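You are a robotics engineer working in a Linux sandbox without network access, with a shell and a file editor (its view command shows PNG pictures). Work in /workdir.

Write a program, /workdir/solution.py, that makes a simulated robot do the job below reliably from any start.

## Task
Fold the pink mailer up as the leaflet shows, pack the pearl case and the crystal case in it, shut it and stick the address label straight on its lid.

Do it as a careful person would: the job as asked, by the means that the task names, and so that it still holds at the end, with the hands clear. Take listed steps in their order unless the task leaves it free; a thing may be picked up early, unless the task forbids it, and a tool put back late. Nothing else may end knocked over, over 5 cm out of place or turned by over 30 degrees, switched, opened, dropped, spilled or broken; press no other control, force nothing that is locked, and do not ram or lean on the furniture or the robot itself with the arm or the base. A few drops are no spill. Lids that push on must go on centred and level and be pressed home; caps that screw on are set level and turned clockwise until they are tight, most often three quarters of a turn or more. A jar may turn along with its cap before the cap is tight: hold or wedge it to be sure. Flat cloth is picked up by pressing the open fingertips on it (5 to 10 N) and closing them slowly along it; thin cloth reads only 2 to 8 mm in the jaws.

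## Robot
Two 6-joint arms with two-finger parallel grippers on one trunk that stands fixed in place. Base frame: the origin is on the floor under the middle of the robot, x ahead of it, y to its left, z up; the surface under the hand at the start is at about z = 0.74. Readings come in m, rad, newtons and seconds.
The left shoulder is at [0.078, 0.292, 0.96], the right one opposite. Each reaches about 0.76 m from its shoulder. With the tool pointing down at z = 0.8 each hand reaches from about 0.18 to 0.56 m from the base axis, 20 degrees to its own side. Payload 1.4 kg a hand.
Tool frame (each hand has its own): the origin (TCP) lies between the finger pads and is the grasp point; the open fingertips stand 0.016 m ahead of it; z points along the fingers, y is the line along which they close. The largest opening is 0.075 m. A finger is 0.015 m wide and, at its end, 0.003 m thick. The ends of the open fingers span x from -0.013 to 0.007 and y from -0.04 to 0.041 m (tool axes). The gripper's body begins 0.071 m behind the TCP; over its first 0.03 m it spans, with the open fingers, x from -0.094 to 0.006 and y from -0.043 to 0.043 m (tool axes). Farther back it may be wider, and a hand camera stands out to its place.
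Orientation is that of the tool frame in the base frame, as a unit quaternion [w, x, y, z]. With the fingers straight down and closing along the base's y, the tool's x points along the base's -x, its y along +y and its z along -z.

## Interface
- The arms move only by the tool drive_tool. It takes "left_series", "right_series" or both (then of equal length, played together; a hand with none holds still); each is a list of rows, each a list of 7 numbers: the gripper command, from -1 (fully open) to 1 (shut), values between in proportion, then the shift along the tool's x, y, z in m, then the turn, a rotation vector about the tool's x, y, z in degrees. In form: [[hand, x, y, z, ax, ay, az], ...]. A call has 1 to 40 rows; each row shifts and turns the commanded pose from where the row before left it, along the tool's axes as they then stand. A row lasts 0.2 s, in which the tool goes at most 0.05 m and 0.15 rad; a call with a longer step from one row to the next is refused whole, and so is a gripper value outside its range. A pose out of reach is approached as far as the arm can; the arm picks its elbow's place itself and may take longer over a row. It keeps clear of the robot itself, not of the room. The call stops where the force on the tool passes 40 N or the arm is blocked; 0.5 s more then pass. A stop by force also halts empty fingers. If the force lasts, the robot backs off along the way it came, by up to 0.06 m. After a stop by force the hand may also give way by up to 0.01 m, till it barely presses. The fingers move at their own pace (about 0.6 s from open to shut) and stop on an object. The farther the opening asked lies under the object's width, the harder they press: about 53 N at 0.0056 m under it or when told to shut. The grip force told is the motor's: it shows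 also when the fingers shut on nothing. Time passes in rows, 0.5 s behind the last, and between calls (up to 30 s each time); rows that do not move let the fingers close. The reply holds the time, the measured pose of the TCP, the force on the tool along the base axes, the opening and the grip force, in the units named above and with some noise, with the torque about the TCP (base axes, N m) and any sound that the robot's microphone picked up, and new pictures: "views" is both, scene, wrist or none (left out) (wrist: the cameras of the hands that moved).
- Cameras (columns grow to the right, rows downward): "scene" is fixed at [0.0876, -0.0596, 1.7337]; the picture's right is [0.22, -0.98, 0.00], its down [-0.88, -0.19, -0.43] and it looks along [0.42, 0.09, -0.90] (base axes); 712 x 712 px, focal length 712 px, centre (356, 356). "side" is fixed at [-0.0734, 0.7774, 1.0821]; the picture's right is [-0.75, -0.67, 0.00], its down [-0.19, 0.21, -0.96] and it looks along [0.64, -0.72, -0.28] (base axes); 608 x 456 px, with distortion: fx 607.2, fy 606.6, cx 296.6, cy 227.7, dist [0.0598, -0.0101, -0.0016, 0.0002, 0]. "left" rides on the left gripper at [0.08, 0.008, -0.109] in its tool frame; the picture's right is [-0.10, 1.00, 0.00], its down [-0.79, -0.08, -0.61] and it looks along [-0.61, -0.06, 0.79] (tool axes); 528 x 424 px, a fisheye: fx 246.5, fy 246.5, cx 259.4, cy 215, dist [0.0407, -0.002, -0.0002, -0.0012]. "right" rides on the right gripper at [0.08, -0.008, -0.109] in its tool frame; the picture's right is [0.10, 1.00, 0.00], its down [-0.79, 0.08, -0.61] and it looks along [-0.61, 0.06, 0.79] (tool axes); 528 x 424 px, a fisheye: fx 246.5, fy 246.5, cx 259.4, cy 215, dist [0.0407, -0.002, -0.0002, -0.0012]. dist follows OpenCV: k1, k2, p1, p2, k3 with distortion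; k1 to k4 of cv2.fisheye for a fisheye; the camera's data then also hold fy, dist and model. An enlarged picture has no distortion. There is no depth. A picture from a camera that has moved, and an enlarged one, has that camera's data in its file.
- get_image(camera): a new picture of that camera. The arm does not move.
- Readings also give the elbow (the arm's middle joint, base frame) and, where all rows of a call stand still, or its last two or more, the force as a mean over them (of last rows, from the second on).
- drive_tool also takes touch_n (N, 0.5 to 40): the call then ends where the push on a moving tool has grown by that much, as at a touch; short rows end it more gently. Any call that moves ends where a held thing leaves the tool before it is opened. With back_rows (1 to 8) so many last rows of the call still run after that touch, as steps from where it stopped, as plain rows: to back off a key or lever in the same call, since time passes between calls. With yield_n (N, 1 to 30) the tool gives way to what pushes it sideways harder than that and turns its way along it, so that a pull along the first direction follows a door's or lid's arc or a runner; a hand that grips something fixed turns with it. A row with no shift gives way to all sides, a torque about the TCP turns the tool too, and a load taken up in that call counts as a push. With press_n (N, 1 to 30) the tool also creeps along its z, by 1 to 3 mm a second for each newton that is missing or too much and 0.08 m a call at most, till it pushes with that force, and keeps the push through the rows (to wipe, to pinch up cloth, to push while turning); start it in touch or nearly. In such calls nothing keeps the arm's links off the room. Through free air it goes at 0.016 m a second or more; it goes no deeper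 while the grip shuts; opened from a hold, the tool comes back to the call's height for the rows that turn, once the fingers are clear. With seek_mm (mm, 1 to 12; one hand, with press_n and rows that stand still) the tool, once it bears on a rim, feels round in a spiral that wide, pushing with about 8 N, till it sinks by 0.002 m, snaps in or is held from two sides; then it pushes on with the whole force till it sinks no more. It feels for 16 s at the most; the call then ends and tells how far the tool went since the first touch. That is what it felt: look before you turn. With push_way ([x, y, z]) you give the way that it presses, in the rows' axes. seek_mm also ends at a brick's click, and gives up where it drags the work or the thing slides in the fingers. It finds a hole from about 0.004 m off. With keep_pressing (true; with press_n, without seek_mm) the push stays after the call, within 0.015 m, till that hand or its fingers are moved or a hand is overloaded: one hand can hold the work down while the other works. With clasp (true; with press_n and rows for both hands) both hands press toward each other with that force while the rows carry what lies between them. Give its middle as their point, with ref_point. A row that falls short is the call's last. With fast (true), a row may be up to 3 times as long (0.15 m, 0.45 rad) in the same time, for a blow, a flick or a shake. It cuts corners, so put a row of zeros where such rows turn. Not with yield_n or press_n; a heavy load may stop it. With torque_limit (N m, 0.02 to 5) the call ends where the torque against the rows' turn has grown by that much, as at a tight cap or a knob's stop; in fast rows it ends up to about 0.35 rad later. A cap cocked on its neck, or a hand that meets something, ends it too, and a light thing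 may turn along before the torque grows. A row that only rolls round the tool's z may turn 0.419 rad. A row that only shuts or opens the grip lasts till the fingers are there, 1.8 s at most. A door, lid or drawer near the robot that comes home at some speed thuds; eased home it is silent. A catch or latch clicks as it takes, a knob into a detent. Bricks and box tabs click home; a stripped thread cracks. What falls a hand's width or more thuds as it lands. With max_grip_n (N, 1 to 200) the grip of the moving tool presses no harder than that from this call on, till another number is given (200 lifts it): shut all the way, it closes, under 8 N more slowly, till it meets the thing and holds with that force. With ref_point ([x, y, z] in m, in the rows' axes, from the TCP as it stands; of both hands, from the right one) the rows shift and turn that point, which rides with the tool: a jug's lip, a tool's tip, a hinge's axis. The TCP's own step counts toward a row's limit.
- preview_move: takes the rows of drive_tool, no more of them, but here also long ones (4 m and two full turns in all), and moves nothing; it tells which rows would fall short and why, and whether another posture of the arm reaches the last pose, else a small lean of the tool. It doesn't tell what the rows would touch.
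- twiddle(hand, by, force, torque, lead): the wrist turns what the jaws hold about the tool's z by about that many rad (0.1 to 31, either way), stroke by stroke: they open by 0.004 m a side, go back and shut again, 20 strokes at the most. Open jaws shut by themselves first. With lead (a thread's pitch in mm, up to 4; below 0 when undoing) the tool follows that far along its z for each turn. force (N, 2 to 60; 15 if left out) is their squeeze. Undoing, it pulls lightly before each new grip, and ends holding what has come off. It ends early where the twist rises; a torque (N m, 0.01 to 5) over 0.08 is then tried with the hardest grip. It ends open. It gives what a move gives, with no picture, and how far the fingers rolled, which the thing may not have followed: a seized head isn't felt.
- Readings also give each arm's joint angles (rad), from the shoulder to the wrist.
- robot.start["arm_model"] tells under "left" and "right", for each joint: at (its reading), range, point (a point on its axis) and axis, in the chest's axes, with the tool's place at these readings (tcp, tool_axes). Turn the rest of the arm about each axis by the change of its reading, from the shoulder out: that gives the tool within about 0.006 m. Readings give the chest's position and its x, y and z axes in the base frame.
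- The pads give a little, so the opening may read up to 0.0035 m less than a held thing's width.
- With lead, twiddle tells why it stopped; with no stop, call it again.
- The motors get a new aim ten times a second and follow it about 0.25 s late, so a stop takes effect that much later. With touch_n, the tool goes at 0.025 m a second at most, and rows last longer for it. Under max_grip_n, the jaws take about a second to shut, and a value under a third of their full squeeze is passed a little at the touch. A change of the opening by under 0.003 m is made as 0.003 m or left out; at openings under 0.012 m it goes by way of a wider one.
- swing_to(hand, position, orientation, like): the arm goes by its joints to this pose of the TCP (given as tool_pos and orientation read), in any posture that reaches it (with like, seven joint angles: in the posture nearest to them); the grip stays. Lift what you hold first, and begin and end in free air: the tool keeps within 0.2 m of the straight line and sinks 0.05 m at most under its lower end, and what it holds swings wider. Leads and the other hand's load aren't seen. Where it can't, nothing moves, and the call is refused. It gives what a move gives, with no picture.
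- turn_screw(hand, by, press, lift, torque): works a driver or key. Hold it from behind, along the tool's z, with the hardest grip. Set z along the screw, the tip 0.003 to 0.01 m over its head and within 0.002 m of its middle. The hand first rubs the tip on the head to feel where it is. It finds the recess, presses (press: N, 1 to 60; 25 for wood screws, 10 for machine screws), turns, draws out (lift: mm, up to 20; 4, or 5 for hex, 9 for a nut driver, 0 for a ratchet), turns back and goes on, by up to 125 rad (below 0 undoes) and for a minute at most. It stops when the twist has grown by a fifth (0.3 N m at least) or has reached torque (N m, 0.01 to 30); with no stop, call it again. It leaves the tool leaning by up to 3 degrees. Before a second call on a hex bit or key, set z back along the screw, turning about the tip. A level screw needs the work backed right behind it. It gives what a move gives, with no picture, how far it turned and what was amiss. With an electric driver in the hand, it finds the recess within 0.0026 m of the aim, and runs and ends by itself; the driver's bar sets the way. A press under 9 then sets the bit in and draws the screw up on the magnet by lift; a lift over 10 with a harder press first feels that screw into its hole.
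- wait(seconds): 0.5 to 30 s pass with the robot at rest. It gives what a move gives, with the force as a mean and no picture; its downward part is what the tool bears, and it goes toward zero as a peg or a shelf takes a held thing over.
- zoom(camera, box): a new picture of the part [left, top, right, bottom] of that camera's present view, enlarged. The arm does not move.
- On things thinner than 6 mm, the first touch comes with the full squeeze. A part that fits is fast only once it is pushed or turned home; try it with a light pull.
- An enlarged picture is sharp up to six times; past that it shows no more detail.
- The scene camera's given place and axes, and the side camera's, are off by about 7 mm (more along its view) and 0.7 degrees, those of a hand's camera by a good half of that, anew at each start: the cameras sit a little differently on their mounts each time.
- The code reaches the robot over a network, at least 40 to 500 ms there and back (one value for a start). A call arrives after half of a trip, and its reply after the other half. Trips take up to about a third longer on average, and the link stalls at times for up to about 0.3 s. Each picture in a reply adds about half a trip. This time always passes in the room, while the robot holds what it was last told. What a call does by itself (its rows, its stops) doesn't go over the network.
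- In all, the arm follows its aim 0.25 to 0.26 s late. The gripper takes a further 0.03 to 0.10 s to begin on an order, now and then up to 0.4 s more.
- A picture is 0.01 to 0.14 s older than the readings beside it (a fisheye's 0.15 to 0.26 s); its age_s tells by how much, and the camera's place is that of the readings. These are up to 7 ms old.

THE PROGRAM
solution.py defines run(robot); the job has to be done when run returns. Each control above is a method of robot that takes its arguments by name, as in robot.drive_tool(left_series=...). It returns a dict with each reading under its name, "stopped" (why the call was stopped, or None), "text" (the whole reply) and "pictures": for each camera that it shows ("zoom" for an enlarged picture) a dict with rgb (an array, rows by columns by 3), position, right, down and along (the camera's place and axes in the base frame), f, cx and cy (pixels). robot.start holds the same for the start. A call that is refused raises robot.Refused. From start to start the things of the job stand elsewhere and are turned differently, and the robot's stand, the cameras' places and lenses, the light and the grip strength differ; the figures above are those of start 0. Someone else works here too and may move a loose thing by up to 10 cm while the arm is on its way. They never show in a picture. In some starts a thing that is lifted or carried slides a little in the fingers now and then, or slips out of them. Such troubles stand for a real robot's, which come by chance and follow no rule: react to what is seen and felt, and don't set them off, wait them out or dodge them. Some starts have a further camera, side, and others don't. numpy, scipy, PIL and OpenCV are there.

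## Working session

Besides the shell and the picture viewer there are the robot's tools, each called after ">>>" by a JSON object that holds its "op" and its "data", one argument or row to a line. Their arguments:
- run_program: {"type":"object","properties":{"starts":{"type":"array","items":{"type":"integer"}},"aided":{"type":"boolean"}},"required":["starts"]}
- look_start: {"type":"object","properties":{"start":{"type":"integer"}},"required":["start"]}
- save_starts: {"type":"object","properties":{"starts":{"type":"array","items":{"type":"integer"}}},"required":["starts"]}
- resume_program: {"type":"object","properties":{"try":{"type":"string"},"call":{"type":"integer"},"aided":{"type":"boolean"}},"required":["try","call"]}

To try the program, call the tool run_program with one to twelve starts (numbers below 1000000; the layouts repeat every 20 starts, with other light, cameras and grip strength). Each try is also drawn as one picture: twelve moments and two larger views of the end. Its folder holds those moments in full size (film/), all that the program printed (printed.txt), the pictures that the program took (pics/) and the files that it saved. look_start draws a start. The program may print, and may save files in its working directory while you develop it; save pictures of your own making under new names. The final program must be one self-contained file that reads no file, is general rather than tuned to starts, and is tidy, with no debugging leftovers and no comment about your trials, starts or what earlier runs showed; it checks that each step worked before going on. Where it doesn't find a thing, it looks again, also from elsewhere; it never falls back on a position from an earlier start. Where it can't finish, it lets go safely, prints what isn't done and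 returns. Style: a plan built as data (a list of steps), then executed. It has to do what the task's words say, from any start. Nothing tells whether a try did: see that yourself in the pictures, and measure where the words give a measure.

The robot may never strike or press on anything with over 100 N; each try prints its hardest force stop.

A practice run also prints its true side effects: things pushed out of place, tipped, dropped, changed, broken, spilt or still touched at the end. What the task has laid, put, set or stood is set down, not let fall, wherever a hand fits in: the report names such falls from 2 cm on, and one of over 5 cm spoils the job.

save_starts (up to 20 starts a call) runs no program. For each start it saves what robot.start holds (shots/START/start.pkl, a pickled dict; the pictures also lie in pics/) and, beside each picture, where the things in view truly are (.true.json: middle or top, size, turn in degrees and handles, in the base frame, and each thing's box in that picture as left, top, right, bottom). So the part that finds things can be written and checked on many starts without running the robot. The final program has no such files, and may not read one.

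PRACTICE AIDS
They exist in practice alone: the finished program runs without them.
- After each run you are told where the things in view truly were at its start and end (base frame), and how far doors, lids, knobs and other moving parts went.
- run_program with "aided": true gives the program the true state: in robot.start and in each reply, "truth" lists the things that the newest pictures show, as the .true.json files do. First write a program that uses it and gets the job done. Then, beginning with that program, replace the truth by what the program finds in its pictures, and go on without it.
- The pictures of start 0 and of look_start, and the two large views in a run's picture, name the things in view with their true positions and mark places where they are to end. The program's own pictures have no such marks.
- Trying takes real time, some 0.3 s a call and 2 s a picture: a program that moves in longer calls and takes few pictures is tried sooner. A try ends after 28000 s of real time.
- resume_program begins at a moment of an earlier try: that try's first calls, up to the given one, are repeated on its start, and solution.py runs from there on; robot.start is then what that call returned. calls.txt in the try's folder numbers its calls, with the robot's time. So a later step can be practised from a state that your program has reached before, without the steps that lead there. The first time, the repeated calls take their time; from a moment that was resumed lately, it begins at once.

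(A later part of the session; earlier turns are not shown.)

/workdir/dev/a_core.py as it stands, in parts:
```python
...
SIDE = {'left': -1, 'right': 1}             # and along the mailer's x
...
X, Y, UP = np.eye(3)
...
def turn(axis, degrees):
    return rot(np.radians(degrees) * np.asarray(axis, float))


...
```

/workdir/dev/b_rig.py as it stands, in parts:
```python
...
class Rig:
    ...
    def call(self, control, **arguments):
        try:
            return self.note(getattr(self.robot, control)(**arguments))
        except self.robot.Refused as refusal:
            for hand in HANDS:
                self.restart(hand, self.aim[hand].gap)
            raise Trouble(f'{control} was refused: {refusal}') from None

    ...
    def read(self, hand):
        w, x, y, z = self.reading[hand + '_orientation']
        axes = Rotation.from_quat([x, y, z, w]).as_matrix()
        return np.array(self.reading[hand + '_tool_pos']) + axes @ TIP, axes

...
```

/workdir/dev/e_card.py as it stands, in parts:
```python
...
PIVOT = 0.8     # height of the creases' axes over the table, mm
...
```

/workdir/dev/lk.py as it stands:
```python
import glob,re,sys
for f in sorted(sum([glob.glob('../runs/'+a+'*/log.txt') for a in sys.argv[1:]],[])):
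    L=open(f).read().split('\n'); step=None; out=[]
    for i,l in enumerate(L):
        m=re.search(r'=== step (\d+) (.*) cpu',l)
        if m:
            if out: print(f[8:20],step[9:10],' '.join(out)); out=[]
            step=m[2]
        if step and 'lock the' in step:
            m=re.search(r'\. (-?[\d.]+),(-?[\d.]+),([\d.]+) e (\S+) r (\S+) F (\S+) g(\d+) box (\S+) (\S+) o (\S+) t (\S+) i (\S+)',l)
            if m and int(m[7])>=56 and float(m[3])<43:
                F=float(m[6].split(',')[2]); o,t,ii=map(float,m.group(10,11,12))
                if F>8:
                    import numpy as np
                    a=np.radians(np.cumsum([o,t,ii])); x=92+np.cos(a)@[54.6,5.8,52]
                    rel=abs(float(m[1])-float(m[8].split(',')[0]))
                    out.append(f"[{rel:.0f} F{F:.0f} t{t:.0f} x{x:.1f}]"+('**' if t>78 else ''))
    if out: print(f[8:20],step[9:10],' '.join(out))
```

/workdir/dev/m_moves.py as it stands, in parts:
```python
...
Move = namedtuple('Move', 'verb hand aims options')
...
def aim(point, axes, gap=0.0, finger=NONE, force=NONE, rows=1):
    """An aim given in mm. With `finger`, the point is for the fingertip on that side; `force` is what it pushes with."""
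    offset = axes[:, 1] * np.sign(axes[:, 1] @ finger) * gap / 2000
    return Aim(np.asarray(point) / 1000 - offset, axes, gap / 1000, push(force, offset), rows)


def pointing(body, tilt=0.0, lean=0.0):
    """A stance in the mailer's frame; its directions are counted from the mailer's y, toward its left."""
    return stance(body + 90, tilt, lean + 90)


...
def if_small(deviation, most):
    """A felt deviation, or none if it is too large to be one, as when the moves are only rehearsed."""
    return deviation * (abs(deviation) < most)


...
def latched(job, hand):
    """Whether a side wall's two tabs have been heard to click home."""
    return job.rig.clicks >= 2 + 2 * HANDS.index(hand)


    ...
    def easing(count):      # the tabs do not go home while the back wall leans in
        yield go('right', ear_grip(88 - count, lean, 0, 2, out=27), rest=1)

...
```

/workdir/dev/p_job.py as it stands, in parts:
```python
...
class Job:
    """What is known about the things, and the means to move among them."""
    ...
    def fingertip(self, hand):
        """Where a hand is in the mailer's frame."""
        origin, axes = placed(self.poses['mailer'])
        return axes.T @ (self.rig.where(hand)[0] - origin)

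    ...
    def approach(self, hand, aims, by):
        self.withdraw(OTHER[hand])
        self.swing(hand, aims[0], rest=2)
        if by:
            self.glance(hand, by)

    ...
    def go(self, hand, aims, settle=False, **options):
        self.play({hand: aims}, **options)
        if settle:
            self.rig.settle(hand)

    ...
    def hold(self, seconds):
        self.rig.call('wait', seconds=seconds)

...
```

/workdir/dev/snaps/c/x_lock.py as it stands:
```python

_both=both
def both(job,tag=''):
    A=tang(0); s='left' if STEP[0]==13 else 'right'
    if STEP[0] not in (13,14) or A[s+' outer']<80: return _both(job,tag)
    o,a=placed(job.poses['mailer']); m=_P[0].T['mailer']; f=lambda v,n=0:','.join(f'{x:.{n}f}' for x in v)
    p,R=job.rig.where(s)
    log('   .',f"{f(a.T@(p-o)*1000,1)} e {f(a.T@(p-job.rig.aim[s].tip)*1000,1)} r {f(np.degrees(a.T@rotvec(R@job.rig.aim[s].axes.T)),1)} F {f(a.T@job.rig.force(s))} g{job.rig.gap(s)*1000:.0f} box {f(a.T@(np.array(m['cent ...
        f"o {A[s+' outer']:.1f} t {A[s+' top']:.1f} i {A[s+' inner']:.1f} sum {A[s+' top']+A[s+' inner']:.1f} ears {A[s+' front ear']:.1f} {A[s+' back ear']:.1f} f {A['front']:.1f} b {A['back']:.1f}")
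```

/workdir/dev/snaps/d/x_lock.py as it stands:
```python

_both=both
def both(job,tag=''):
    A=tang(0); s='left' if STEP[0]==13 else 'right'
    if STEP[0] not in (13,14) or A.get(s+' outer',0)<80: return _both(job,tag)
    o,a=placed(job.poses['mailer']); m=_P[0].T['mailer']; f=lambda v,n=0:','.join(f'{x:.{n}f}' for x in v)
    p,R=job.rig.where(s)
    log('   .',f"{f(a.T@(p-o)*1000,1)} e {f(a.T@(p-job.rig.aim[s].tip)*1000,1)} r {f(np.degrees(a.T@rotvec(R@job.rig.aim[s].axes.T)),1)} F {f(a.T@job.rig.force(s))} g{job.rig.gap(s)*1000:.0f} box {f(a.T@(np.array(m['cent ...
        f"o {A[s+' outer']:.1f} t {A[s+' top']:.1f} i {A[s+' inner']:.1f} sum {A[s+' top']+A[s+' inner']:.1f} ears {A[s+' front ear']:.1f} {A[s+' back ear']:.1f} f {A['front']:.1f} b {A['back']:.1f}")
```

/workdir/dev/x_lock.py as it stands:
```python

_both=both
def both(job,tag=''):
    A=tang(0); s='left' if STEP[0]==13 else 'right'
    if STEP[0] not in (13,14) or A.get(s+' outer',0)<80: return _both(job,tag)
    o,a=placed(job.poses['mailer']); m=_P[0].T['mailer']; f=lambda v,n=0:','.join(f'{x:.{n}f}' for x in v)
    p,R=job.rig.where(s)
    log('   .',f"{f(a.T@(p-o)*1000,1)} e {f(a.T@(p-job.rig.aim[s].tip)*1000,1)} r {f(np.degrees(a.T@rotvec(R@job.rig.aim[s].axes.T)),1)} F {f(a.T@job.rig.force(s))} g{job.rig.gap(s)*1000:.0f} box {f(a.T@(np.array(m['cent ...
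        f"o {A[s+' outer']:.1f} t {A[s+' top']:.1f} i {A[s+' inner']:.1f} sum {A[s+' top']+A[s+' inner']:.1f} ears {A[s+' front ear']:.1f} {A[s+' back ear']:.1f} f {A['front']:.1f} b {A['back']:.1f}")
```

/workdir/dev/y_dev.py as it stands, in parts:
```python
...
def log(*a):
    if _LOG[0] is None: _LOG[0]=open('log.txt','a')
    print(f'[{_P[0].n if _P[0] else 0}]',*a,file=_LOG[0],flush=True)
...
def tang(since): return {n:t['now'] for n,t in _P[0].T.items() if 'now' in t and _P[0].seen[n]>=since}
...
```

```bash
cd /workdir/dev; cut -d']' -f2- ../runs/084_start31/log.txt | cut -c1-165 | sed -n 20,60p; python3 lk.py 084 | cut -c1-600; grep -E "sight|TROUBLE|===|room|look|!!" ../runs/084_start31/log.txt | cut -c1-150 | tail -50
```

```text
    . -84.4,3.9,28.4 e 4.1,3.9,2.4 r 0.5,-1.0,0.3 F -0,-2,3 g8 box 0.6,0.6,1.0 1.2 o 89.9 t 70.4 i 109.7 sum 180.1 ears 89.5 89.5 f 86.3 b 91.3
    . -81.4,0.8,40.0 e 1.0,0.8,-2.0 r -0.3,-0.1,-0.1 F 0,0,-2 g14 box 0.5,-0.4,2.0 2.2 o 89.0 t 59.0 i 105.3 sum 164.3 ears 89.5 89.4 f 86.3 b 91.3
    . -81.1,7.7,46.9 e -0.6,2.1,-0.9 r 0.3,0.2,1.0 F -0,1,-2 g31 box -1.3,3.6,2.0 -0.8 o 88.4 t 53.3 i 97.7 sum 151.0 ears 89.4 89.4 f 86.3 b 91.3
    . -77.5,13.0,50.8 e 0.5,1.9,0.6 r 0.2,0.3,0.5 F -0,1,1 g48 box -3.3,6.7,1.0 -2.8 o 85.9 t 53.7 i 83.3 sum 137.0 ears 89.4 89.5 f 86.3 b 91.3
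    . -75.0,15.6,49.2 e 1.0,-0.4,-1.5 r -0.3,-0.0,0.6 F -0,1,2 g51 box -3.2,7.7,1.0 -2.8 o 86.6 t 57.9 i 86.0 sum 143.9 ears 89.3 89.3 f 86.3 b 91.3
    . -75.2,15.5,49.0 e 0.8,-0.5,-1.7 r -0.4,0.1,0.5 F -1,0,3 g51 box -3.2,8.7,1.0 -1.8 o 86.9 t 59.8 i 85.7 sum 145.5 ears 89.3 89.3 f 86.3 b 91.3
   sight skew -1.8 e-2,-2,-0.0 q0.76
    . -76.3,13.3,43.9 e 3.4,-0.2,-2.5 r -0.5,-1.0,0.1 F -0,0,2 g58 box -3.2,8.7,1.0 -1.8 o 88.5 t 66.8 i 94.6 sum 161.4 ears 89.3 89.4 f 86.3 b 91.3
    . -79.1,13.0,42.2 e 5.9,-0.2,-3.4 r -0.6,-1.7,0.4 F 0,0,3 g58 box -3.2,8.7,1.0 -1.8 o 89.7 t 71.7 i 106.8 sum 178.5 ears 89.5 89.5 f 86.3 b 91.3
    . -80.0,11.5,39.1 e 5.0,-1.8,-5.5 r -0.5,-1.6,0.3 F 2,0,11 g58 box -3.2,8.7,1.0 -1.8 o 89.8 t 71.9 i 106.8 sum 178.7 ears 89.5 89.5 f 86.3 b 91.3
    . -81.3,10.3,37.2 e 3.7,-3.0,-7.5 r -0.9,-0.9,0.4 F 2,-3,22 g59 box -3.2,8.7,1.0 -1.8 o 89.7 t 72.0 i 106.8 sum 178.8 ears 89.5 89.5 f 86.3 b 91.3
    . -83.3,7.9,33.4 e 1.7,-5.3,-11.2 r -1.4,-0.6,0.5 F 2,-3,25 g59 box -3.2,8.7,1.0 -1.8 o 89.7 t 72.0 i 106.7 sum 178.7 ears 89.5 89.5 f 86.3 b 91.3
    . -77.9,13.9,44.9 e 0.5,-1.2,-3.5 r -0.6,0.2,-0.2 F 1,-0,4 g55 box -3.2,8.7,1.0 -1.8 o 89.7 t 71.1 i 107.4 sum 178.5 ears 89.5 89.5 f 86.3 b 91.3
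    . -77.4,14.8,48.8 e -0.7,-1.0,-1.9 r -0.7,-0.3,0.4 F 0,1,4 g51 box -3.2,8.7,1.0 -1.8 o 87.2 t 59.6 i 89.0 sum 148.6 ears 89.2 89.3 f 86.3 b 91.3
    . -77.4,14.8,48.7 e -0.7,-1.0,-2.0 r -0.7,-0.3,0.4 F 0,-0,5 g51 box -4.2,9.7,1.0 -1.8 o 87.2 t 59.7 i 89.0 sum 148.7 ears 89.2 89.3 f 86.3 b 91.3
   sight skew -1.8 e-3,-3,0.0 q0.75
    . -77.5,14.6,44.2 e 2.2,1.1,-2.2 r -0.2,-0.7,0.0 F 1,1,2 g58 box -4.2,9.7,1.0 -1.8 o 88.6 t 65.8 i 96.8 sum 162.6 ears 89.3 89.4 f 86.3 b 91.3
    . -80.4,13.3,42.1 e 6.1,0.1,-3.7 r -0.7,-1.9,-0.2 F 2,1,-1 g57 box -7.9,16.9,1.0 -5.8 o 89.2 t 64.0 i 104.5 sum 168.5 ears 89.3 89.4 f 86.3 b 91.3
    . -80.3,9.9,37.5 e 6.1,-3.3,-7.3 r -1.9,-1.7,-0.6 F 2,2,11 g57 box -7.9,16.9,1.0 -5.8 o 89.3 t 63.4 i 105.5 sum 168.9 ears 89.3 89.4 f 86.3 b 91.3
    . -81.7,7.7,34.1 e 4.8,-5.5,-10.6 r -2.3,-1.5,-1.4 F 3,4,17 g56 box -8.0,15.9,1.0 -5.8 o 89.3 t 63.3 i 105.6 sum 168.9 ears 89.3 89.4 f 86.3 b 91.3
    . -81.6,6.7,31.1 e 4.9,-6.5,-13.7 r -2.7,-1.4,-1.9 F 4,5,25 g56 box -8.0,15.9,1.0 -5.8 o 89.3 t 62.5 i 106.2 sum 168.7 ears 89.3 89.4 f 86.3 b 91.3
    . -75.0,9.3,42.6 e 3.3,-5.7,-5.8 r -2.1,-0.7,-0.7 F 3,1,1 g54 box -10.0,15.9,1.0 -6.8 o 87.4 t 56.8 i 83.0 sum 139.8 ears 88.8 89.4 f 86.3 b 91.3
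    . -74.5,9.6,45.2 e 2.2,-6.2,-5.5 r -1.9,-0.4,-0.0 F 2,1,2 g51 box -10.0,15.9,1.0 -6.8 o 86.3 t 47.4 i 86.0 sum 133.4 ears 88.5 89.4 f 86.3 b 91.3
    . -74.5,9.5,45.3 e 2.2,-6.3,-5.4 r -1.9,-0.4,-0.0 F 2,0,2 g51 box -10.0,15.9,1.0 -6.8 o 86.3 t 47.5 i 86.0 sum 133.5 ears 88.5 89.4 f 86.3 b 91.3
   sight skew -6.4 e-3,-2,0.4 q0.75
    . -78.2,9.4,41.6 e 3.6,-3.7,-4.9 r -1.4,-1.3,-0.3 F 1,0,2 g58 box -10.0,15.9,1.0 -6.8 o 88.5 t 53.8 i 97.6 sum 151.4 ears 89.1 89.4 f 86.3 b 91.3
    . -77.8,11.7,40.3 e 7.7,-1.6,-5.2 r -1.4,-2.0,-0.3 F 1,-1,2 g58 box -10.0,15.9,1.0 -6.8 o 88.9 t 56.9 i 100.6 sum 157.5 ears 89.2 89.4 f 86.3 b 91.3
    . -77.7,9.4,37.2 e 7.8,-3.9,-7.3 r -1.9,-2.0,-0.9 F 2,2,13 g57 box -10.0,15.9,1.0 -6.8 o 89.0 t 57.3 i 101.1 sum 158.4 ears 89.2 89.4 f 86.3 b 91.3
    . -79.6,7.5,33.8 e 5.9,-5.8,-10.8 r -2.5,-1.6,-1.1 F 3,3,18 g57 box -10.0,15.9,1.0 -5.8 o 89.1 t 57.3 i 102.0 sum 159.3 ears 89.2 89.4 f 86.3 b 91.3
    . -79.7,5.7,31.5 e 5.8,-7.6,-13.0 r -2.9,-1.9,-1.4 F 3,4,25 g57 box -10.0,15.9,1.0 -5.8 o 89.1 t 56.6 i 102.6 sum 159.2 ears 89.2 89.4 f 86.3 b 91.3
    . -78.4,7.4,41.7 e 1.9,-7.2,-6.7 r -2.0,-0.3,-0.5 F 1,-0,1 g54 box -10.9,16.9,1.0 -6.8 o 88.1 t 55.2 i 89.3 sum 144.5 ears 88.9 89.4 f 86.3 b 91.3
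    . -77.9,7.8,44.8 e 0.6,-7.5,-5.9 r -2.1,0.2,0.1 F 1,0,2 g51 box -10.9,16.9,1.0 -6.8 o 87.3 t 48.6 i 88.3 sum 136.9 ears 88.7 89.4 f 86.3 b 91.3
    . -77.9,7.8,44.8 e 0.6,-7.5,-5.9 r -2.2,0.2,0.1 F 1,0,0 g51 box -11.9,18.0,1.0 -6.8 o 87.3 t 48.7 i 88.1 sum 136.8 ears 88.7 89.4 f 86.3 b 91.3
   sight skew -7.2 e-3,-2,-0.3 q0.82
    . -78.6,10.2,42.4 e 3.5,-2.9,-4.1 r -1.4,-1.0,-0.4 F -1,-0,1 g58 box -11.9,18.0,1.0 -6.8 o 88.5 t 52.3 i 95.8 sum 148.1 ears 89.0 89.4 f 86.3 b 91.3
    . -78.5,13.9,41.9 e 11.4,0.4,-4.0 r -1.0,-3.4,-0.2 F 2,1,2 g58 box -11.9,19.0,1.0 -7.8 o 89.1 t 54.5 i 104.6 sum 159.1 ears 89.2 89.4 f 86.3 b 91.3
    . -78.4,12.0,38.4 e 11.5,-1.5,-6.4 r -1.4,-3.4,-0.2 F 1,2,14 g58 box -11.9,19.0,1.0 -7.8 o 89.2 t 54.5 i 104.9 sum 159.4 ears 89.2 89.4 f 86.3 b 91.3
    . -78.2,9.3,34.0 e 11.7,-4.2,-10.8 r -2.0,-3.9,-0.3 F 1,3,19 g57 box -11.9,19.0,1.0 -7.8 o 89.2 t 54.4 i 105.1 sum 159.5 ears 89.2 89.4 f 86.3 b 91.3
    . -78.7,8.1,30.0 e 11.2,-5.4,-14.9 r -2.4,-4.4,-0.3 F 2,5,25 g57 box -11.9,19.0,1.0 -7.8 o 89.2 t 54.1 i 105.3 sum 159.4 ears 89.2 89.4 f 86.3 b 91.3
    . -80.3,9.2,42.0 e 0.4,-5.3,-6.4 r -1.8,-0.1,-0.3 F 1,1,-0 g55 box -13.9,18.0,1.0 -7.8 o 88.2 t 53.1 i 91.4 sum 144.5 ears 88.9 89.4 f 86.3 b 91.3
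     . l R 95,35,27 e -4,-1,-1 F 0.5,-1.6,3.2 g1 | L -76,13,89 e 1,1,-0 F 0.1,1.4,-0.7 g55  | box -14,18,2 -8 t0 lbe=89 lfe=85 li=65 lo=51 lt=40 rbe=54
084_start31/ l [77 F11 t72 x85.3] [78 F22 t72 x85.4] [80 F25 t72 x85.3] [72 F11 t63 x76.9] [74 F17 t63 x76.9] [74 F25 t62 x76.7] [68 F13 t57 x68.1] [70 F18 t57 x68.9] [70 F25 t57 x68.8] [66 F14 t54 x69.1] [66 F19 t54 x69.2] [67 F25 t54 x69.1] [70 F13 t62 x77.2] [72 F18 t62 x78.0] [72 F24 t61 x77.8] [68 F14 t58 x73.4] [69 F21 t58 x73.7] [69 F25 t58 x73.5] [66 F12 t54 x68.7] [67 F18 t54 x68.8] [68 F26 t54 x68.6] [64 F16 t52 x67.1] [64 F20 t51 x67.2] [64 F24 t51 x67.4] [75 F16 t66 x86.6] [76 F21 t71 x86.6] [76 F23 t78 x86.7] [73 F17 t74 x86.4] [74 F24 t76 x86.1] [75 F27 t77 x86.1] [69 F12 t64 x75
084_start31/ r [86 F12 t86 x86.7]**
[472] === step 13 lock the left side wall cpu 1
[472]   room [  0.326  -0.001 -83.551] -> [  0.39   0.   -90.  ] rating 14
[476]   look 388,0,-90 d-2,0,0 e-2,-1,0.2 q0.75 
[491]   look 391,1,-88 d3,0,2 e-3,-1,-0.2 q0.79 b=91 rbe=66 ri=26/21
[508]   sight skew -1.8 e-2,-2,-0.0 q0.76
[518]   sight skew -1.8 e-3,-3,0.0 q0.75
[528]   sight skew -6.4 e-3,-2,0.4 q0.75
[538]   sight skew -7.2 e-3,-2,-0.3 q0.82
[549]   look 407,14,-96 d16,13,-8 e-3,-1,-0.1 q0.68 f=80/78 tk=28/0 lw=30 lo=52 lt=41 li=62 rbe=61/54
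[549]   TROUBLE the left wall has not clicked home
[552]   look 407,14,-96 d0,-0,-0 e-3,-0,-0.2 q0.74 b=89 tk=-0 lw=0 lo=52 lt=42 li=61 rbe=58/54
[556]   look 408,14,-94 d1,0,2 e-3,-1,0.2 q0.74 b=91 rbe=67
[573]   sight skew -5.2 e-3,-2,0.0 q0.76
[583]   sight skew -6.0 e-3,-2,0.2 q0.79
[593]   sight skew -7.2 e-3,-2,0.1 q0.77
[603]   sight skew -8.3 e-4,-2,-0.1 q0.80
[614]   look 427,27,-103 d18,13,-9 e-3,-2,-0.1 q0.77 lo=53 lt=30 li=73 rfe=102/98 rbe=68/52
[614]   TROUBLE the left wall has not clicked home
[617]   look 427,27,-103 d0,-0,0 e-3,-2,-0.1 q0.77 b=89 lo=53 lt=30 li=73 rfe=103/98 rbe=68/52
[621]   look 429,28,-102 d2,1,2 e-3,-1,-0.6 q0.73 b=90 rfe=102/98 rbe=68/65
[627]   !! ['stopped in row 6 (left hand): the held thing left the tool; the commanded pose is now the measured one']
[639]   sight skew -3.6 e-3,-2,-0.2 q0.80
[649]   sight skew -4.1 e-3,-2,0.3 q0.81
[659]   sight skew -4.7 e-3,-2,-0.3 q0.83
[669]   sight skew -5.7 e-4,-2,-0.3 q0.82
[681]   look 440,38,-108 d11,10,-6 e-3,-2,-0.6 q0.72 lo=53 lt=39 li=72 rfe=103/97 rbe=63/55
[681]   TROUBLE the left wall has not clicked home
[684]   look 440,38,-108 d0,0,-0 e-3,-2,0.3 q0.72 b=89 lo=53 lt=41 li=70 rfe=103/97 rbe=62/55
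[688]   look 440,38,-107 d0,-0,1 e-3,-2,0.2 q0.71 b=90 rfe=102/97 rbe=67/64
[696]   !! ['stopped in row 4 (left hand): the held thing left the tool; the commanded pose is now the measured one']
[706]   sight skew -0.6 e-3,-2,0.6 q0.74
[716]   sight skew -1.0 e-3,-2,0.2 q0.76
[719]   !! ['heard: click, click']
[731]   look 447,41,-109 d7,3,-2 e-3,-1,0.3 q0.79 f=89 b=90 lo=90 lt=90/83 li=90 rbe=95
[731] === step 14 lock the right side wall cpu 30
[731]   room [   0.447    0.041 -108.703] -> [  0.44   0.14 -90.  ] rating 14
[744]   look 438,137,-90 d-2,-3,-0 e-2,-1,-0.5 q0.75 lt=90/83 li=90/96 ri=14/21
[768]   sight skew 1.2 e-3,-3,-0.3 q0.74
[771]   !! ['heard: click, click']
[780]   look 439,146,-89 d1,9,2 e-2,-2,0.1 q0.76 b=90 lt=90/83 li=90/96 rfe=90 ro=90 rt=90/84 ri=90
```

```bash
cd /workdir/dev; ls ../runs/084_start31/pics/*.png | head -40 | xargs -n1 basename | tr '\n' ' '; cat mont
```

```text
526_zoom.png 528_right.png 529_zoom.png 530_zoom.png 533_right.png 544_left.png 545_zoom.png 546_zoom.png 548_left.png 563_zoom.png 564_zoom.png 573_zoom.png 574_zoom.png 583_zoom.png 584_zoom.png 594_zoom.png 595_zoom.png 604_left.png 605_zoom.png 606_zoom.png 607_left.png 608_zoom.png 609_zoom.png 611_left.png 612_zoom.png 613_zoom.png 615_left.png 630_zoom.png 631_zoom.png 640_zoom.png 641_zoom.png 650_zoom.png 651_zoom.png 661_zoom.png 662_zoom.png 671_left.png 672_zoom.png 673_zoom.png 674_left.png 675_zoom.png #!/usr/bin/env python3
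"""mont RUN cols size n1 n2 ... : montage of pictures by call number (RUN '-' = newest) -> view/m.png"""
import sys,glob,cv2,numpy as np,os
run=sys.argv[1]
run=sorted(glob.glob('/workdir/runs/*'),key=os.path.getmtime)[-1] if run=='-' else glob.glob('/workdir/runs/'+run+'*')[0]
cols,size=int(sys.argv[2]),int(sys.argv[3]); fs=[]
for a in sys.argv[4:]:
    fs+=sorted(glob.glob(f'{run}/pics/{int(a):03d}_*.png') if a.isdigit() else (glob.glob(f'{run}/pics/*{a}*.png') or glob.glob(f'{run}/{a}*.png') or glob.glob(f'{run}/{a}*.jpg')))
ims=[]
for f in fs:
    im=cv2.imread(f); k=size/im.shape[1]; im=cv2.resize(im,None,fx=k,fy=k,interpolation=cv2.INTER_AREA)
    im=im[:,:size]
    cv2.putText(im,os.path.basename(f)[:-4],(3,14),0,0.45,(0,255,255),1); ims.append(im)
rows=[]
for i in range(0,len(ims),cols):
    r=ims[i:i+cols]; H=max(x.shape[0] for x in r); R=np.zeros((H,size*cols,3),np.uint8)
    for j,x in enumerate(r): R[:x.shape[0],j*size:j*size+x.shape[1]]=x
    rows.append(R)
cv2.imwrite('/workdir/view/m.png',np.vstack(rows)); print(run,len(ims))
```

```bash
cd /workdir/dev; ./mont 084 4 400 563 564 573 574 583 584 594 595
```

```text
/workdir/runs/084_start31 8
```

View /workdir/view/m.png

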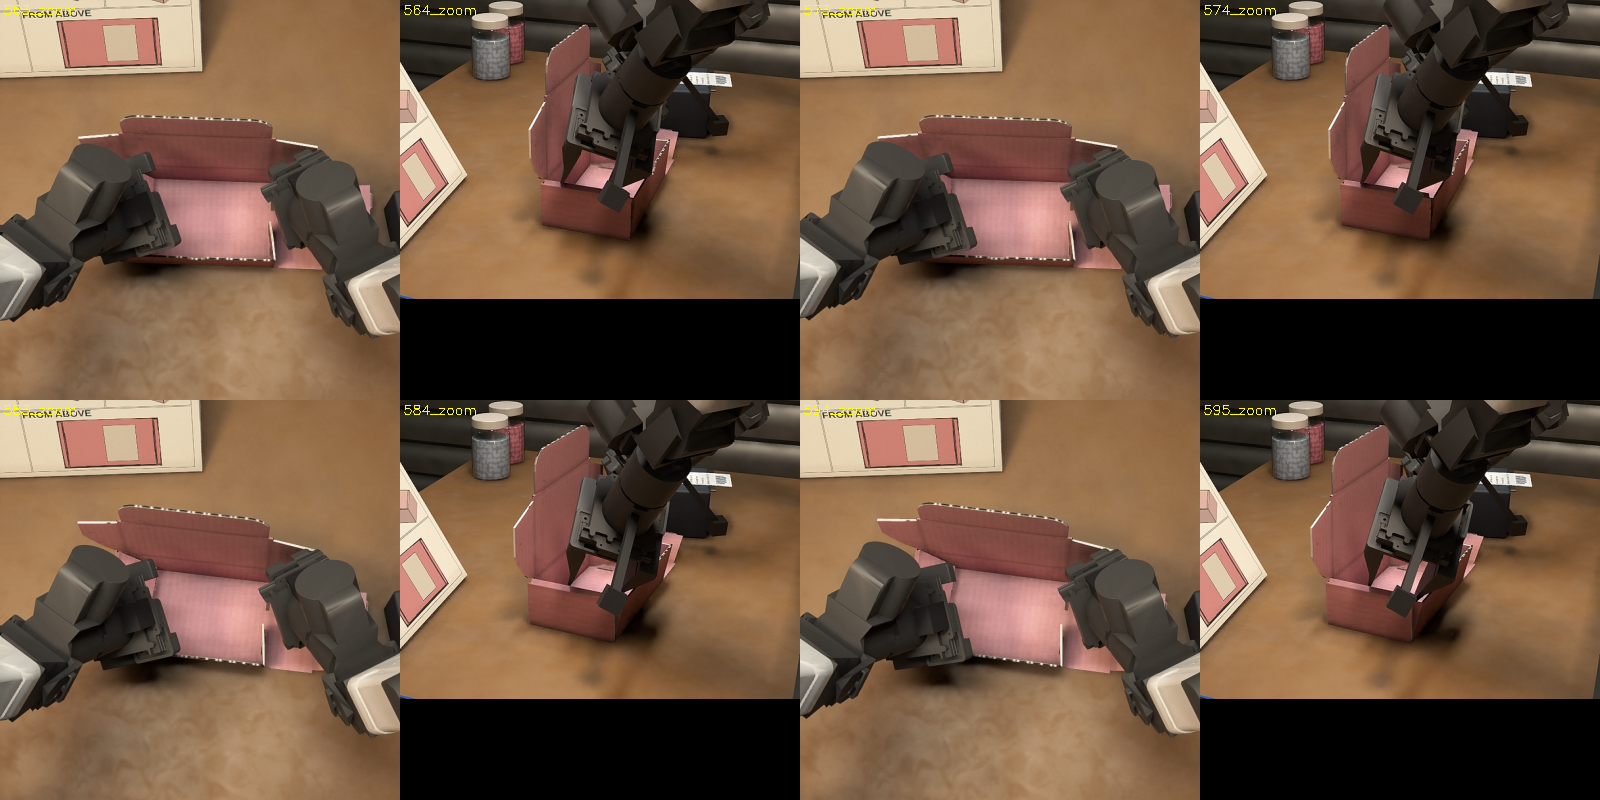

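```bash
cd /workdir/dev; cat > x_lk3.py <<'E'

def fresh(job,tag):
    job.rig.call('get_image',camera='side'); job.rig.call('get_image',camera='scene'); A=tang(_P[0].n-1); log('  FRESH',tag,{k:A.get(k) for k in ('front','back','left top','left inner','left outer','left front ear','left back ear')},'clicks',job.rig.clicks,'RF',job.rig.force('right').round(1))
Job.fresh=lambda s,tag:fresh(s,tag)
def FR(tag): return Move('fresh',None,(),{'tag':tag})
import inspect
_src=open(__file__).read() if False else None
def roll_side(job, hand, easing=lambda count: ()):
    side = SIDE[hand]
    def under(outer, top, inner, along, off):
        angles = np.radians(np.cumsum([outer, top, inner]))
        ways = np.c_[np.cos(angles), np.sin(angles)]
        return (92, PIVOT) + np.array([54.6, 5.8, along]) @ ways + off * ways[2, ::-1] * (1, -1)
    def rolling(point, tilt, gap):
        axes = turn(Y, side * tilt) @ pointing(0, np.interp(tilt, [45, 62], [32, 20]), 180)
        return aim((side * point[0], 0, point[1]), axes, gap, -side * X)
    def pressing(spin, lean, tilt, gap, x, y, z, force=0):
        return aim((side * x + slid, y, z), turn(Y, side * tilt) @ pointing(side * spin, lean, 180), gap, side * X + Y, -force * UP)
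    def roll(*stations, rest=1, **options):
        return go(hand, *[rolling(*s) for s in stations], step=0.007, swing=0.07, rest=rest, **options)
    def press(*stations, rest=1):
        return go(hand, *[pressing(*s) for s in stations], step=0.005, swing=0.06, rest=rest)
    yield approach(hand, rolling((212, 70), 45, 0))
    yield roll(((210, 7), 45, 0))
    yield roll(((196, 8), 45, 0), ((192, 22), 45, 0), ((185, 36), 45, 0), (under(22, 11, 31, 40, 2), 45, 20),
               (under(37, 17, 36, 38, 2), 45, 50), (under(55, 30, 40, 36, 1), 45, 50), ((76, 77), 45, 52))
    yield roll(((66, 62), 45, 44))
    yield roll(((64, 46), 36, 38), ((64, 38), 28, 34))
    yield roll(((70, 30), 14, 24))
    yield roll(((78, 28), 4, 15))
    yield roll(((85, 26), 0, 7), rest=3, max_grip_n=12)
    yield hold()
    slid = felt = if_small(1000 * job.fingertip(hand)[0] - side * 88, 9)
    yield FR('pinched')
    yield press((0, 32, 0, 14, 92.8, 0, 26), (0, 32, 0, 14, 92.8, 0, 42))
    yield press((20, 32, 3, 20, 95, 6, 46), (40, 30, 8, 30, 96, 14, 51))
    yield press((55, 28, 14, 40, 94.5, 23, 55), (70, 28, 22, 48, 93, 31, 57))
    for further, spin in ((4.5, 85), (4.5, 87)):
        slid = felt + side * further
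        yield press((79, 28, 30, 50, 91, 37, 58.5, 0.5), (84, 28, 30, 50, 86, 38, 59.5, 1), (84, 28, 30, 50, 86, 38, 59.5, 4))
        yield FR('climbed')
        yield press((80, 27, 14, 54, 87.5, 39, 59, 4), (78, 27, 3, 58, 88, 39, 59, 4), rest=2)
        yield press((spin - 4, 27, -4, 58, 88, 39, 59, 4), (spin, 27, -7, 58, 88, 39, 59, 4), rest=2)
        yield FR('swung')
        for force in (10, 14):
            yield press((spin, 27, -7, 58, 88, 39, 58, force), rest=2)
            yield FR(f'pressed {force}')
        if latched(job,hand): break
        for count in (0,3):
            yield from easing(count)
            yield FR(f'eased {count}')
        if latched(job,hand): break
        yield press((spin, 27, -7, 58, 88, 49, 58, 14), rest=2)
        yield FR('further y')
        if latched(job,hand): break
        yield press((spin, 27, -7, 58, 88, 39, 59, 4), (80, 27, 14, 54, 87.5, 39, 59, 4))
    yield Move('quit',None,(),{})
def _quit(s): raise ValueError('quit')
Job.quit=_quit
E
./bld -r 083_start31 13 -s 14 x_lock.py x_lk3.py
```

```text
resume: try 083_start31 call 472
built 160204
```

>>> {"op": "resume_program", "data": {
  "try": "083_start31",
  "call": 472,
  "aided": true
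}}

```text
start 31: the program ran to its end; ended at 1051 s after 17 calls; force stops 0; side effects: none; picture: runs/085_start31/film.png
truly, at the start (base frame, m): pink mailer middle [0.295, 0.009, 0.741], turned -109.0 degrees; pearl case middle [0.511, 0.131, 0.748], turned 86.0 degrees; pink mailer inside top [0.299, 0.008, 0.742], turned -109.0 degrees; crystal case middle [0.341, 0.292, 0.748], turned -116.0 degrees; address label middle [0.339, -0.295, 0.815], turned -78.0 degrees; pink mailer left outer wall middle [0.334, 0.122, 0.741], turned to -0.0 degrees (shut 90.0, open 0.0); pink mailer left wall top middle [0.344, 0.151, 0.741], turned to 0.0 degrees (shut 90.0, open 0.0); pink mailer left front ear middle [0.258, 0.14, 0.741], turned to -0.0 degrees (shut 90.0, open 0.0); pink mailer left inner wall middle [0.353, 0.179, 0.741], turned to 0.0 degrees (shut 90.0, open 0.0); pink mailer left back ear middle [0.405, 0.09, 0.741], turned to 0.0 degrees (shut 90.0, open 0.0); pink mailer front wall middle [0.22, 0.035, 0.741], turned to 0.0 degrees (shut 90.0, open 0.0); pink mailer right outer wall middle [0.257, -0.104, 0.741], turned to -0.0 degrees (shut 90.0, open 0.0); pink mailer right wall top middle [0.247, -0.132, 0.741], turned to 0.0 degrees (shut 90.0, open 0.0); pink mailer right front ear middle [0.185, -0.072, 0.741], turned to -0.0 degrees (shut 90.0, open 0.0); pink mailer back wall middle [0.371, -0.016, 0.741], turned to -0.0 degrees (shut 90.0, open 0.0); pink mailer right inner wall middle [0.238, -0.16, 0.741], turned to 0.0 degrees (shut 90.0, open 0.0)
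truly, at the end (base frame, m): pink mailer middle [0.328, -0.001, 0.741], turned -84.0 degrees; pearl case middle [0.503, 0.324, 0.748], turned -1.0 degrees; pink mailer inside top [0.332, 0.0, 0.742], turned -84.0 degrees; crystal case middle [0.327, 0.399, 0.748], turned -139.0 degrees; address label middle [0.339, -0.295, 0.815], turned -78.0 degrees; label feeder middle [0.381, -0.286, 0.777], turned -78.0 degrees; pink mailer left inner wall middle [0.308, 0.175, 0.752], turned to 22.0 degrees (shut 90.0, open 0.0); pink mailer right inner wall middle [0.348, -0.177, 0.751], turned to 21.4 degrees (shut 90.0, open 0.0); pink mailer left wall top middle [0.311, 0.148, 0.741], turned to 0.4 degrees (shut 90.0, open 0.0); pink mailer left back ear middle [0.379, 0.094, 0.774], turned to 91.4 degrees (shut 90.0, open 0.0); pink mailer right wall top middle [0.345, -0.149, 0.741], turned to 0.3 degrees (shut 90.0, open 0.0); pink mailer right lid wing middle [0.48, -0.086, 0.8], turned to 0.2 degrees (shut 90.0, open 0.0); pink mailer left lid wing middle [0.457, 0.117, 0.8], turned to 0.3 degrees (shut 90.0, open 0.0); pink mailer left outer wall middle [0.314, 0.118, 0.741], turned to 0.1 degrees (shut 90.0, open 0.0); pink mailer right back ear middle [0.399, -0.082, 0.774], turned to 90.6 degrees (shut 90.0, open 0.0); pink mailer left front ear middle [0.287, 0.082, 0.768], turned to 95.9 degrees (shut 90.0, open 0.0)
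truly, parts that move: pink mailer left outer wall turns from 90 (shut) to 0 (open) degrees: -0 at the start, -0 to 0.1 on the way, 0.1 at the end; pink mailer left wall top turns from 90 (shut) to 0 (open) degrees: 0 at the start, 0 to 0.5 on the way, 0.4 at the end; pink mailer left front ear turns from 90 (shut) to 0 (open) degrees: -0 at the start, -0 to 96 on the way, 95.9 at the end; pink mailer left inner wall turns from 90 (shut) to 0 (open) degrees: 0 at the start, 0 to 22 on the way, 22 at the end; pink mailer left back ear turns from 90 (shut) to 0 (open) degrees: 0 at the start, 0 to 91.5 on the way, 91.4 at the end; pink mailer front wall turns from 90 (shut) to 0 (open) degrees: 0 at the start, 0 to 89.2 on the way, 86.4 at the end; pink mailer right outer wall turns from 90 (shut) to 0 (open) degrees: -0 at the start, -0 to 0.1 on the way, 0.1 at the end; pink mailer right wall top turns from 90 (shut) to 0 (open) degrees: 0 at the start, 0 to 0.3 on the way, 0.3 at the end
```

```bash
cd /workdir/dev; cut -d']' -f2- ../runs/085_start31/log.txt | sed "s/'//g; s/left //g" | cut -c1-165 | sed -n 19,80p
```

```text
 GIVEN UP
```

```bash
cd /workdir/dev; cat ../runs/085_start31/log.txt | cut -c1-165
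```

```text
[472] === step 13 lock the left side wall cpu 0
[472]   room [  0.326  -0.001 -83.551] -> [  0.41   0.   -96.  ] rating -0
[472]   TROUBLE there is no room to work on the mailer
[475]   look 326,-1,-84 d0,-0,-0 e-2,-0,-0.6 q0.78 b=33 lo=-1 lt=0 li=25/22
[475]   room [  0.326  -0.001 -83.588] -> [  0.41   0.   -96.  ] rating -1
[475]   TROUBLE there is no room to work on the mailer
[478]   look 326,-1,-84 d0,-0,-0 e-2,-0,-0.6 q0.78 b=33 lo=-1 lt=-0 li=26/22
[478]   room [  0.326  -0.001 -83.602] -> [  0.41   0.   -96.  ] rating -0
[478]   TROUBLE there is no room to work on the mailer
[481]   look 326,-1,-84 d0,-0,-0 e-2,-0,-0.6 q0.79 b=33 lo=-1 lt=-0 li=26/22
[481]   room [  0.326  -0.001 -83.613] -> [  0.41   0.   -96.  ] rating -0
[481]   TROUBLE there is no room to work on the mailer
[484]   look 326,-1,-84 d0,-0,-0 e-2,-0,-0.6 q0.79 b=33 lo=-1 lt=-1 li=26/22
[484]   room [  0.326  -0.001 -83.626] -> [  0.41   0.   -96.  ] rating -0
[484]   TROUBLE there is no room to work on the mailer
[487]   look 326,-1,-84 d0,-0,-0 e-2,-0,0.4 q0.79 b=33 lo=-1 lt=-1 li=26/22
[487]   room [  0.326  -0.001 -83.631] -> [  0.41   0.   -96.  ] rating -0
[487]   TROUBLE there is no room to work on the mailer
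[487] GIVEN UP
```

```bash
cd /workdir/dev; cat >> x_lk3.py <<'E'
REH=[0]; _reh=rehearse
def rehearse(m,before=()):
    REH[0]=1
    try: return _reh(m,before)
    finally: REH[0]=0
E
python3 - <<'E'
s=open('/workdir/dev/x_lk3.py').read()
s=s.replace("    for further, spin in ((4.5, 85), (4.5, 87)):","    if REH[0]: return\n    for further, spin in ((4.5, 85), (4.5, 87)):")
open('/workdir/dev/x_lk3.py','w').write(s)
E
./bld -r 083_start31 13 -s 14 x_lock.py x_lk3.py
```

```text
resume: try 083_start31 call 472
built 160342
```

>>> {"op": "resume_program", "data": {
  "try": "083_start31",
  "call": 472,
  "aided": true
}}

```text
start 31: the program ran to its end; ended at 1111 s after 54 calls; force stops 0; side effects: parcel right back ear is still touched; parcel left roll is still touched; parcel left inner is still touched; picture: runs/086_start31/film.png
truly, at the start (base frame, m): pink mailer middle [0.295, 0.009, 0.741], turned -109.0 degrees; pearl case middle [0.511, 0.131, 0.748], turned 86.0 degrees; pink mailer inside top [0.299, 0.008, 0.742], turned -109.0 degrees; crystal case middle [0.341, 0.292, 0.748], turned -116.0 degrees; address label middle [0.339, -0.295, 0.815], turned -78.0 degrees; pink mailer left outer wall middle [0.334, 0.122, 0.741], turned to -0.0 degrees (shut 90.0, open 0.0); pink mailer left wall top middle [0.344, 0.151, 0.741], turned to 0.0 degrees (shut 90.0, open 0.0); pink mailer left front ear middle [0.258, 0.14, 0.741], turned to -0.0 degrees (shut 90.0, open 0.0); pink mailer left inner wall middle [0.353, 0.179, 0.741], turned to 0.0 degrees (shut 90.0, open 0.0); pink mailer left back ear middle [0.405, 0.09, 0.741], turned to 0.0 degrees (shut 90.0, open 0.0); pink mailer front wall middle [0.22, 0.035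, 0.741], turned to 0.0 degrees (shut 90.0, open 0.0); pink mailer right outer wall middle [0.257, -0.104, 0.741], turned to -0.0 degrees (shut 90.0, open 0.0); pink mailer right wall top middle [0.247, -0.132, 0.741], turned to 0.0 degrees (shut 90.0, open 0.0); pink mailer right front ear middle [0.185, -0.072, 0.741], turned to -0.0 degrees (shut 90.0, open 0.0); pink mailer back wall middle [0.371, -0.016, 0.741], turned to -0.0 degrees (shut 90.0, open 0.0); pink mailer right inner wall middle [0.238, -0.16, 0.741], turned to 0.0 degrees (shut 90.0, open 0.0)
truly, at the end (base frame, m): pink mailer middle [0.402, 0.005, 0.741], turned -91.0 degrees; pearl case middle [0.503, 0.324, 0.748], turned -1.0 degrees; pink mailer inside top [0.406, 0.005, 0.742], turned -91.0 degrees; crystal case middle [0.327, 0.399, 0.748], turned -139.0 degrees; address label middle [0.339, -0.295, 0.815], turned -78.0 degrees; pink mailer left wall top middle [0.403, 0.094, 0.796], turned to 88.2 degrees (shut 90.0, open 0.0); pink mailer right back ear middle [0.433, -0.096, 0.767], turned to 59.6 degrees (shut 90.0, open 0.0); pink mailer left inner wall middle [0.403, 0.092, 0.769], turned to 92.3 degrees (shut 90.0, open 0.0); pink mailer left outer wall middle [0.403, 0.097, 0.769], turned to 89.7 degrees (shut 90.0, open 0.0); pink mailer left front ear middle [0.372, 0.095, 0.768], turned to 89.5 degrees (shut 90.0, open 0.0); pink mailer right outer wall middle [0.401, -0.114, 0.742], turned to 0.9 degrees (shut 90.0, open 0.0); pink mailer left back ear middle [0.432, 0.094, 0.766], turned to 89.5 degrees (shut 90.0, open 0.0); pink mailer right front ear middle [0.37, -0.081, 0.768], turned to 97.8 degrees (shut 90.0, open 0.0); pink mailer right wall top middle [0.4,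 -0.144, 0.742], turned to 0.3 degrees (shut 90.0, open 0.0); pink mailer right lid wing middle [0.452, -0.098, 0.848], turned to 0.2 degrees (shut 90.0, open 0.0); pink mailer right inner wall middle [0.4, -0.172, 0.752], turned to 21.3 degrees (shut 90.0, open 0.0)
truly, parts that move: pink mailer left outer wall turns from 90 (shut) to 0 (open) degrees: -0 at the start, -0 to 90.5 on the way, 89.7 at the end; pink mailer left wall top turns from 90 (shut) to 0 (open) degrees: 0 at the start, 0 to 88.2 on the way, 88.2 at the end; pink mailer left front ear turns from 90 (shut) to 0 (open) degrees: -0 at the start, -0 to 96 on the way, 89.5 at the end; pink mailer left inner wall turns from 90 (shut) to 0 (open) degrees: 0 at the start, 0 to 125.1 on the way, 92.3 at the end; pink mailer left back ear turns from 90 (shut) to 0 (open) degrees: 0 at the start, 0 to 91.6 on the way, 89.5 at the end; pink mailer front wall turns from 90 (shut) to 0 (open) degrees: 0 at the start, 0 to 89.8 on the way, 86.3 at the end; pink mailer right outer wall turns from 90 (shut) to 0 (open) degrees: -0 at the start, -0 to 1.2 on the way, 0.9 at the end; pink mailer right wall top turns from 90 (shut) to 0 (open) degrees: 0 at the start, 0 to 0.3 on the way, 0.3 at the end
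```

```bash
cd /workdir/dev; cut -d']' -f2- ../runs/086_start31/log.txt | sed "s/'//g; s/left //g" | cut -c1-165 | sed -n '2p;19,80p'
```

```text
   room [  0.326  -0.001 -83.551] -> [  0.39   0.   -90.  ] rating 14
    . -81.1,3.6,29.2 e 4.4,3.6,1.8 r 0.7,-1.2,0.1 F 0,0,0 g16 box 1.1,0.8,1.0 1.6 o 89.3 t 47.4 i 115.5 sum 162.9 ears 89.6 89.5 f 86.3 b 91.3
   !! [stopped in row 4 (hand): the held thing the tool; the commanded pose is now the measured one]
    . -84.8,3.6,28.0 e 3.7,3.6,2.0 r 0.6,-0.7,-0.0 F 1,1,1 g8 box 1.1,-1.2,1.0 -0.4 o 90.5 t 54.3 i 123.6 sum 177.9 ears 90.0 90.0 f 86.3 b 91.3
   FRESH pinched {front: None, back: None, top: 55.9, inner: 122.7, outer: 90.5, front ear: 90.0, back ear: 90.0} clicks 0 RF [1.8 1.4 5.8]
    . -80.8,-0.9,39.3 e 1.9,-0.9,-2.7 r -0.3,-0.3,-0.2 F 0,1,-2 g14 box 1.0,-2.2,3.0 0.6 o 89.5 t 44.9 i 118.7 sum 163.6 ears 89.7 89.5 f 86.3 b 91.3
    . -82.1,4.8,47.1 e -1.3,-0.8,-0.7 r -0.2,0.2,0.5 F -2,-0,-1 g30 box -0.9,-0.1,3.0 -1.4 o 88.2 t 39.9 i 112.2 sum 152.1 ears 89.5 89.4 f 86.3 b 91.3
    . -80.3,11.1,49.5 e -2.0,0.0,-0.7 r 0.2,0.5,0.6 F 1,0,2 g48 box -1.8,2.9,2.0 -3.4 o 87.0 t 41.8 i 103.2 sum 145.0 ears 89.5 89.4 f 86.3 b 91.3
    . -79.8,13.8,48.4 e -0.5,-2.3,-2.3 r -0.9,-0.1,0.3 F -1,-1,6 g48 box -2.7,5.0,1.0 -4.4 o 87.6 t 42.5 i 106.5 sum 149.0 ears 89.5 89.4 f 86.3 b 91.3
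   FRESH climbed {front: None, back: None, top: 42.7, inner: 106.3, outer: 87.6, front ear: 89.5, back ear: 89.4} clicks 0 RF [-0.6  0.1  6.9]
    . -80.1,11.7,43.9 e 2.5,-2.0,-2.6 r -0.7,-0.7,-0.0 F -1,-0,4 g58 box -2.7,4.0,1.0 -4.4 o 89.3 t 48.5 i 115.4 sum 163.9 ears 89.4 89.5 f 86.3 b 91.3
    . -82.8,12.6,42.5 e 5.7,-0.7,-3.2 r -0.1,-2.0,0.8 F 1,-1,4 g58 box -2.7,5.0,1.0 -4.4 o 90.5 t 57.4 i 122.1 sum 179.5 ears 90.0 90.0 f 86.3 b 91.3
   FRESH swung {front: None, back: None, top: 57.6, inner: 121.9, outer: 90.5, front ear: 90.0, back ear: 90.0} clicks 0 RF [-1.1  0.1  8.7]
    . -83.3,11.1,38.9 e 5.2,-2.1,-5.8 r -0.2,-1.7,0.5 F 3,-2,15 g58 box -2.7,5.0,1.0 -4.4 o 89.9 t 70.6 i 109.5 sum 180.1 ears 89.5 89.5 f 86.3 b 91.3
   FRESH pressed 10 {front: None, back: None, top: 70.8, inner: 109.3, outer: 89.9, front ear: 89.5, back ear: 89.5} clicks 0 RF [0.3 0.  8.1]
    . -84.1,10.5,37.8 e 4.4,-2.7,-6.9 r -0.3,-1.4,0.6 F 4,-3,20 g58 box -2.7,5.0,1.0 -4.4 o 89.8 t 71.6 i 108.6 sum 180.2 ears 89.5 89.5 f 86.3 b 91.3
   FRESH pressed 14 {front: None, back: None, top: 71.7, inner: 108.4, outer: 89.8, front ear: 89.5, back ear: 89.5} clicks 0 RF [1.  1.1 6.5]
    . -84.4,11.4,37.7 e 4.1,-1.9,-7.0 r -0.1,-1.8,1.1 F 4,-1,18 g58 box -3.6,8.0,1.0 -3.4 o 89.8 t 72.0 i 108.2 sum 180.2 ears 89.5 89.5 f 86.3 b 91.3
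   FRESH eased 0 {front: None, back: None, top: 72.0, inner: 108.1, outer: 89.8, front ear: 89.5, back ear: 89.5} clicks 0 RF [-4.8 -1.5  8.7]
   !! [heard: click, click]
    . -83.8,11.7,36.7 e 4.6,-1.5,-8.0 r -0.2,-1.9,1.0 F 3,-1,17 g58 box -3.5,9.0,1.0 -3.4 o 89.6 t 88.2 i 92.3 sum 180.5 ears 89.4 89.5 f 86.3 b 91.3
   FRESH eased 3 {front: None, back: None, top: 88.2, inner: 92.3, outer: 89.7, front ear: 89.5, back ear: 89.5} clicks 2 RF [-3.2  0.3  5.2]
 Traceback line 2558, in _quit < line 1891, in perform < line 2268, in lock < line 2376, in attempt < line 2485, in run ValueError: quit
```

```bash
cd /workdir/dev; python3 - <<'E'
s=open('/workdir/dev/x_lk3.py').read()
i=s.index("    slid = felt = if_small"); j=s.index("    yield Move('quit'")
new='''    if REH[0]: return
    slid = if_small(1000 * job.fingertip(hand)[0] - side * 88.5, 9)
    z0 = 1000 * job.fingertip(hand)[2]
    def pinched(z, force, tilt=0):
        return aim((side * 88.5 + slid, 0, z), turn(Y, side * tilt) @ pointing(0, 32, 180), 0, force=-force * UP)
    yield from easing(4)
    for grip in GRIPS:
        yield go(hand, pinched(z0, 0), rest=4, max_grip_n=grip)
        for force in (6, 12, 18, 23):
            yield go(hand, pinched(z0 - force / 5, force), rest=3)
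            if latched(job, hand): break
        if latched(job, hand): break
        yield go(hand, pinched(z0, 0), rest=1)
        yield go(hand, pinched(z0, 0)._replace(gap=0.011), pinched(z0+2, 0)._replace(gap=0.011), rest=2)
    yield FR('end')
'''
open('/workdir/dev/x_lk4.py','w').write(s[:i]+new+s[j:]+'\nGRIPS=(12,20,35,7)\n')
E
./bld -r 083_start31 13 -s 14 x_lock.py x_lk4.py
```

```text
resume: try 083_start31 call 472
built 159760
```

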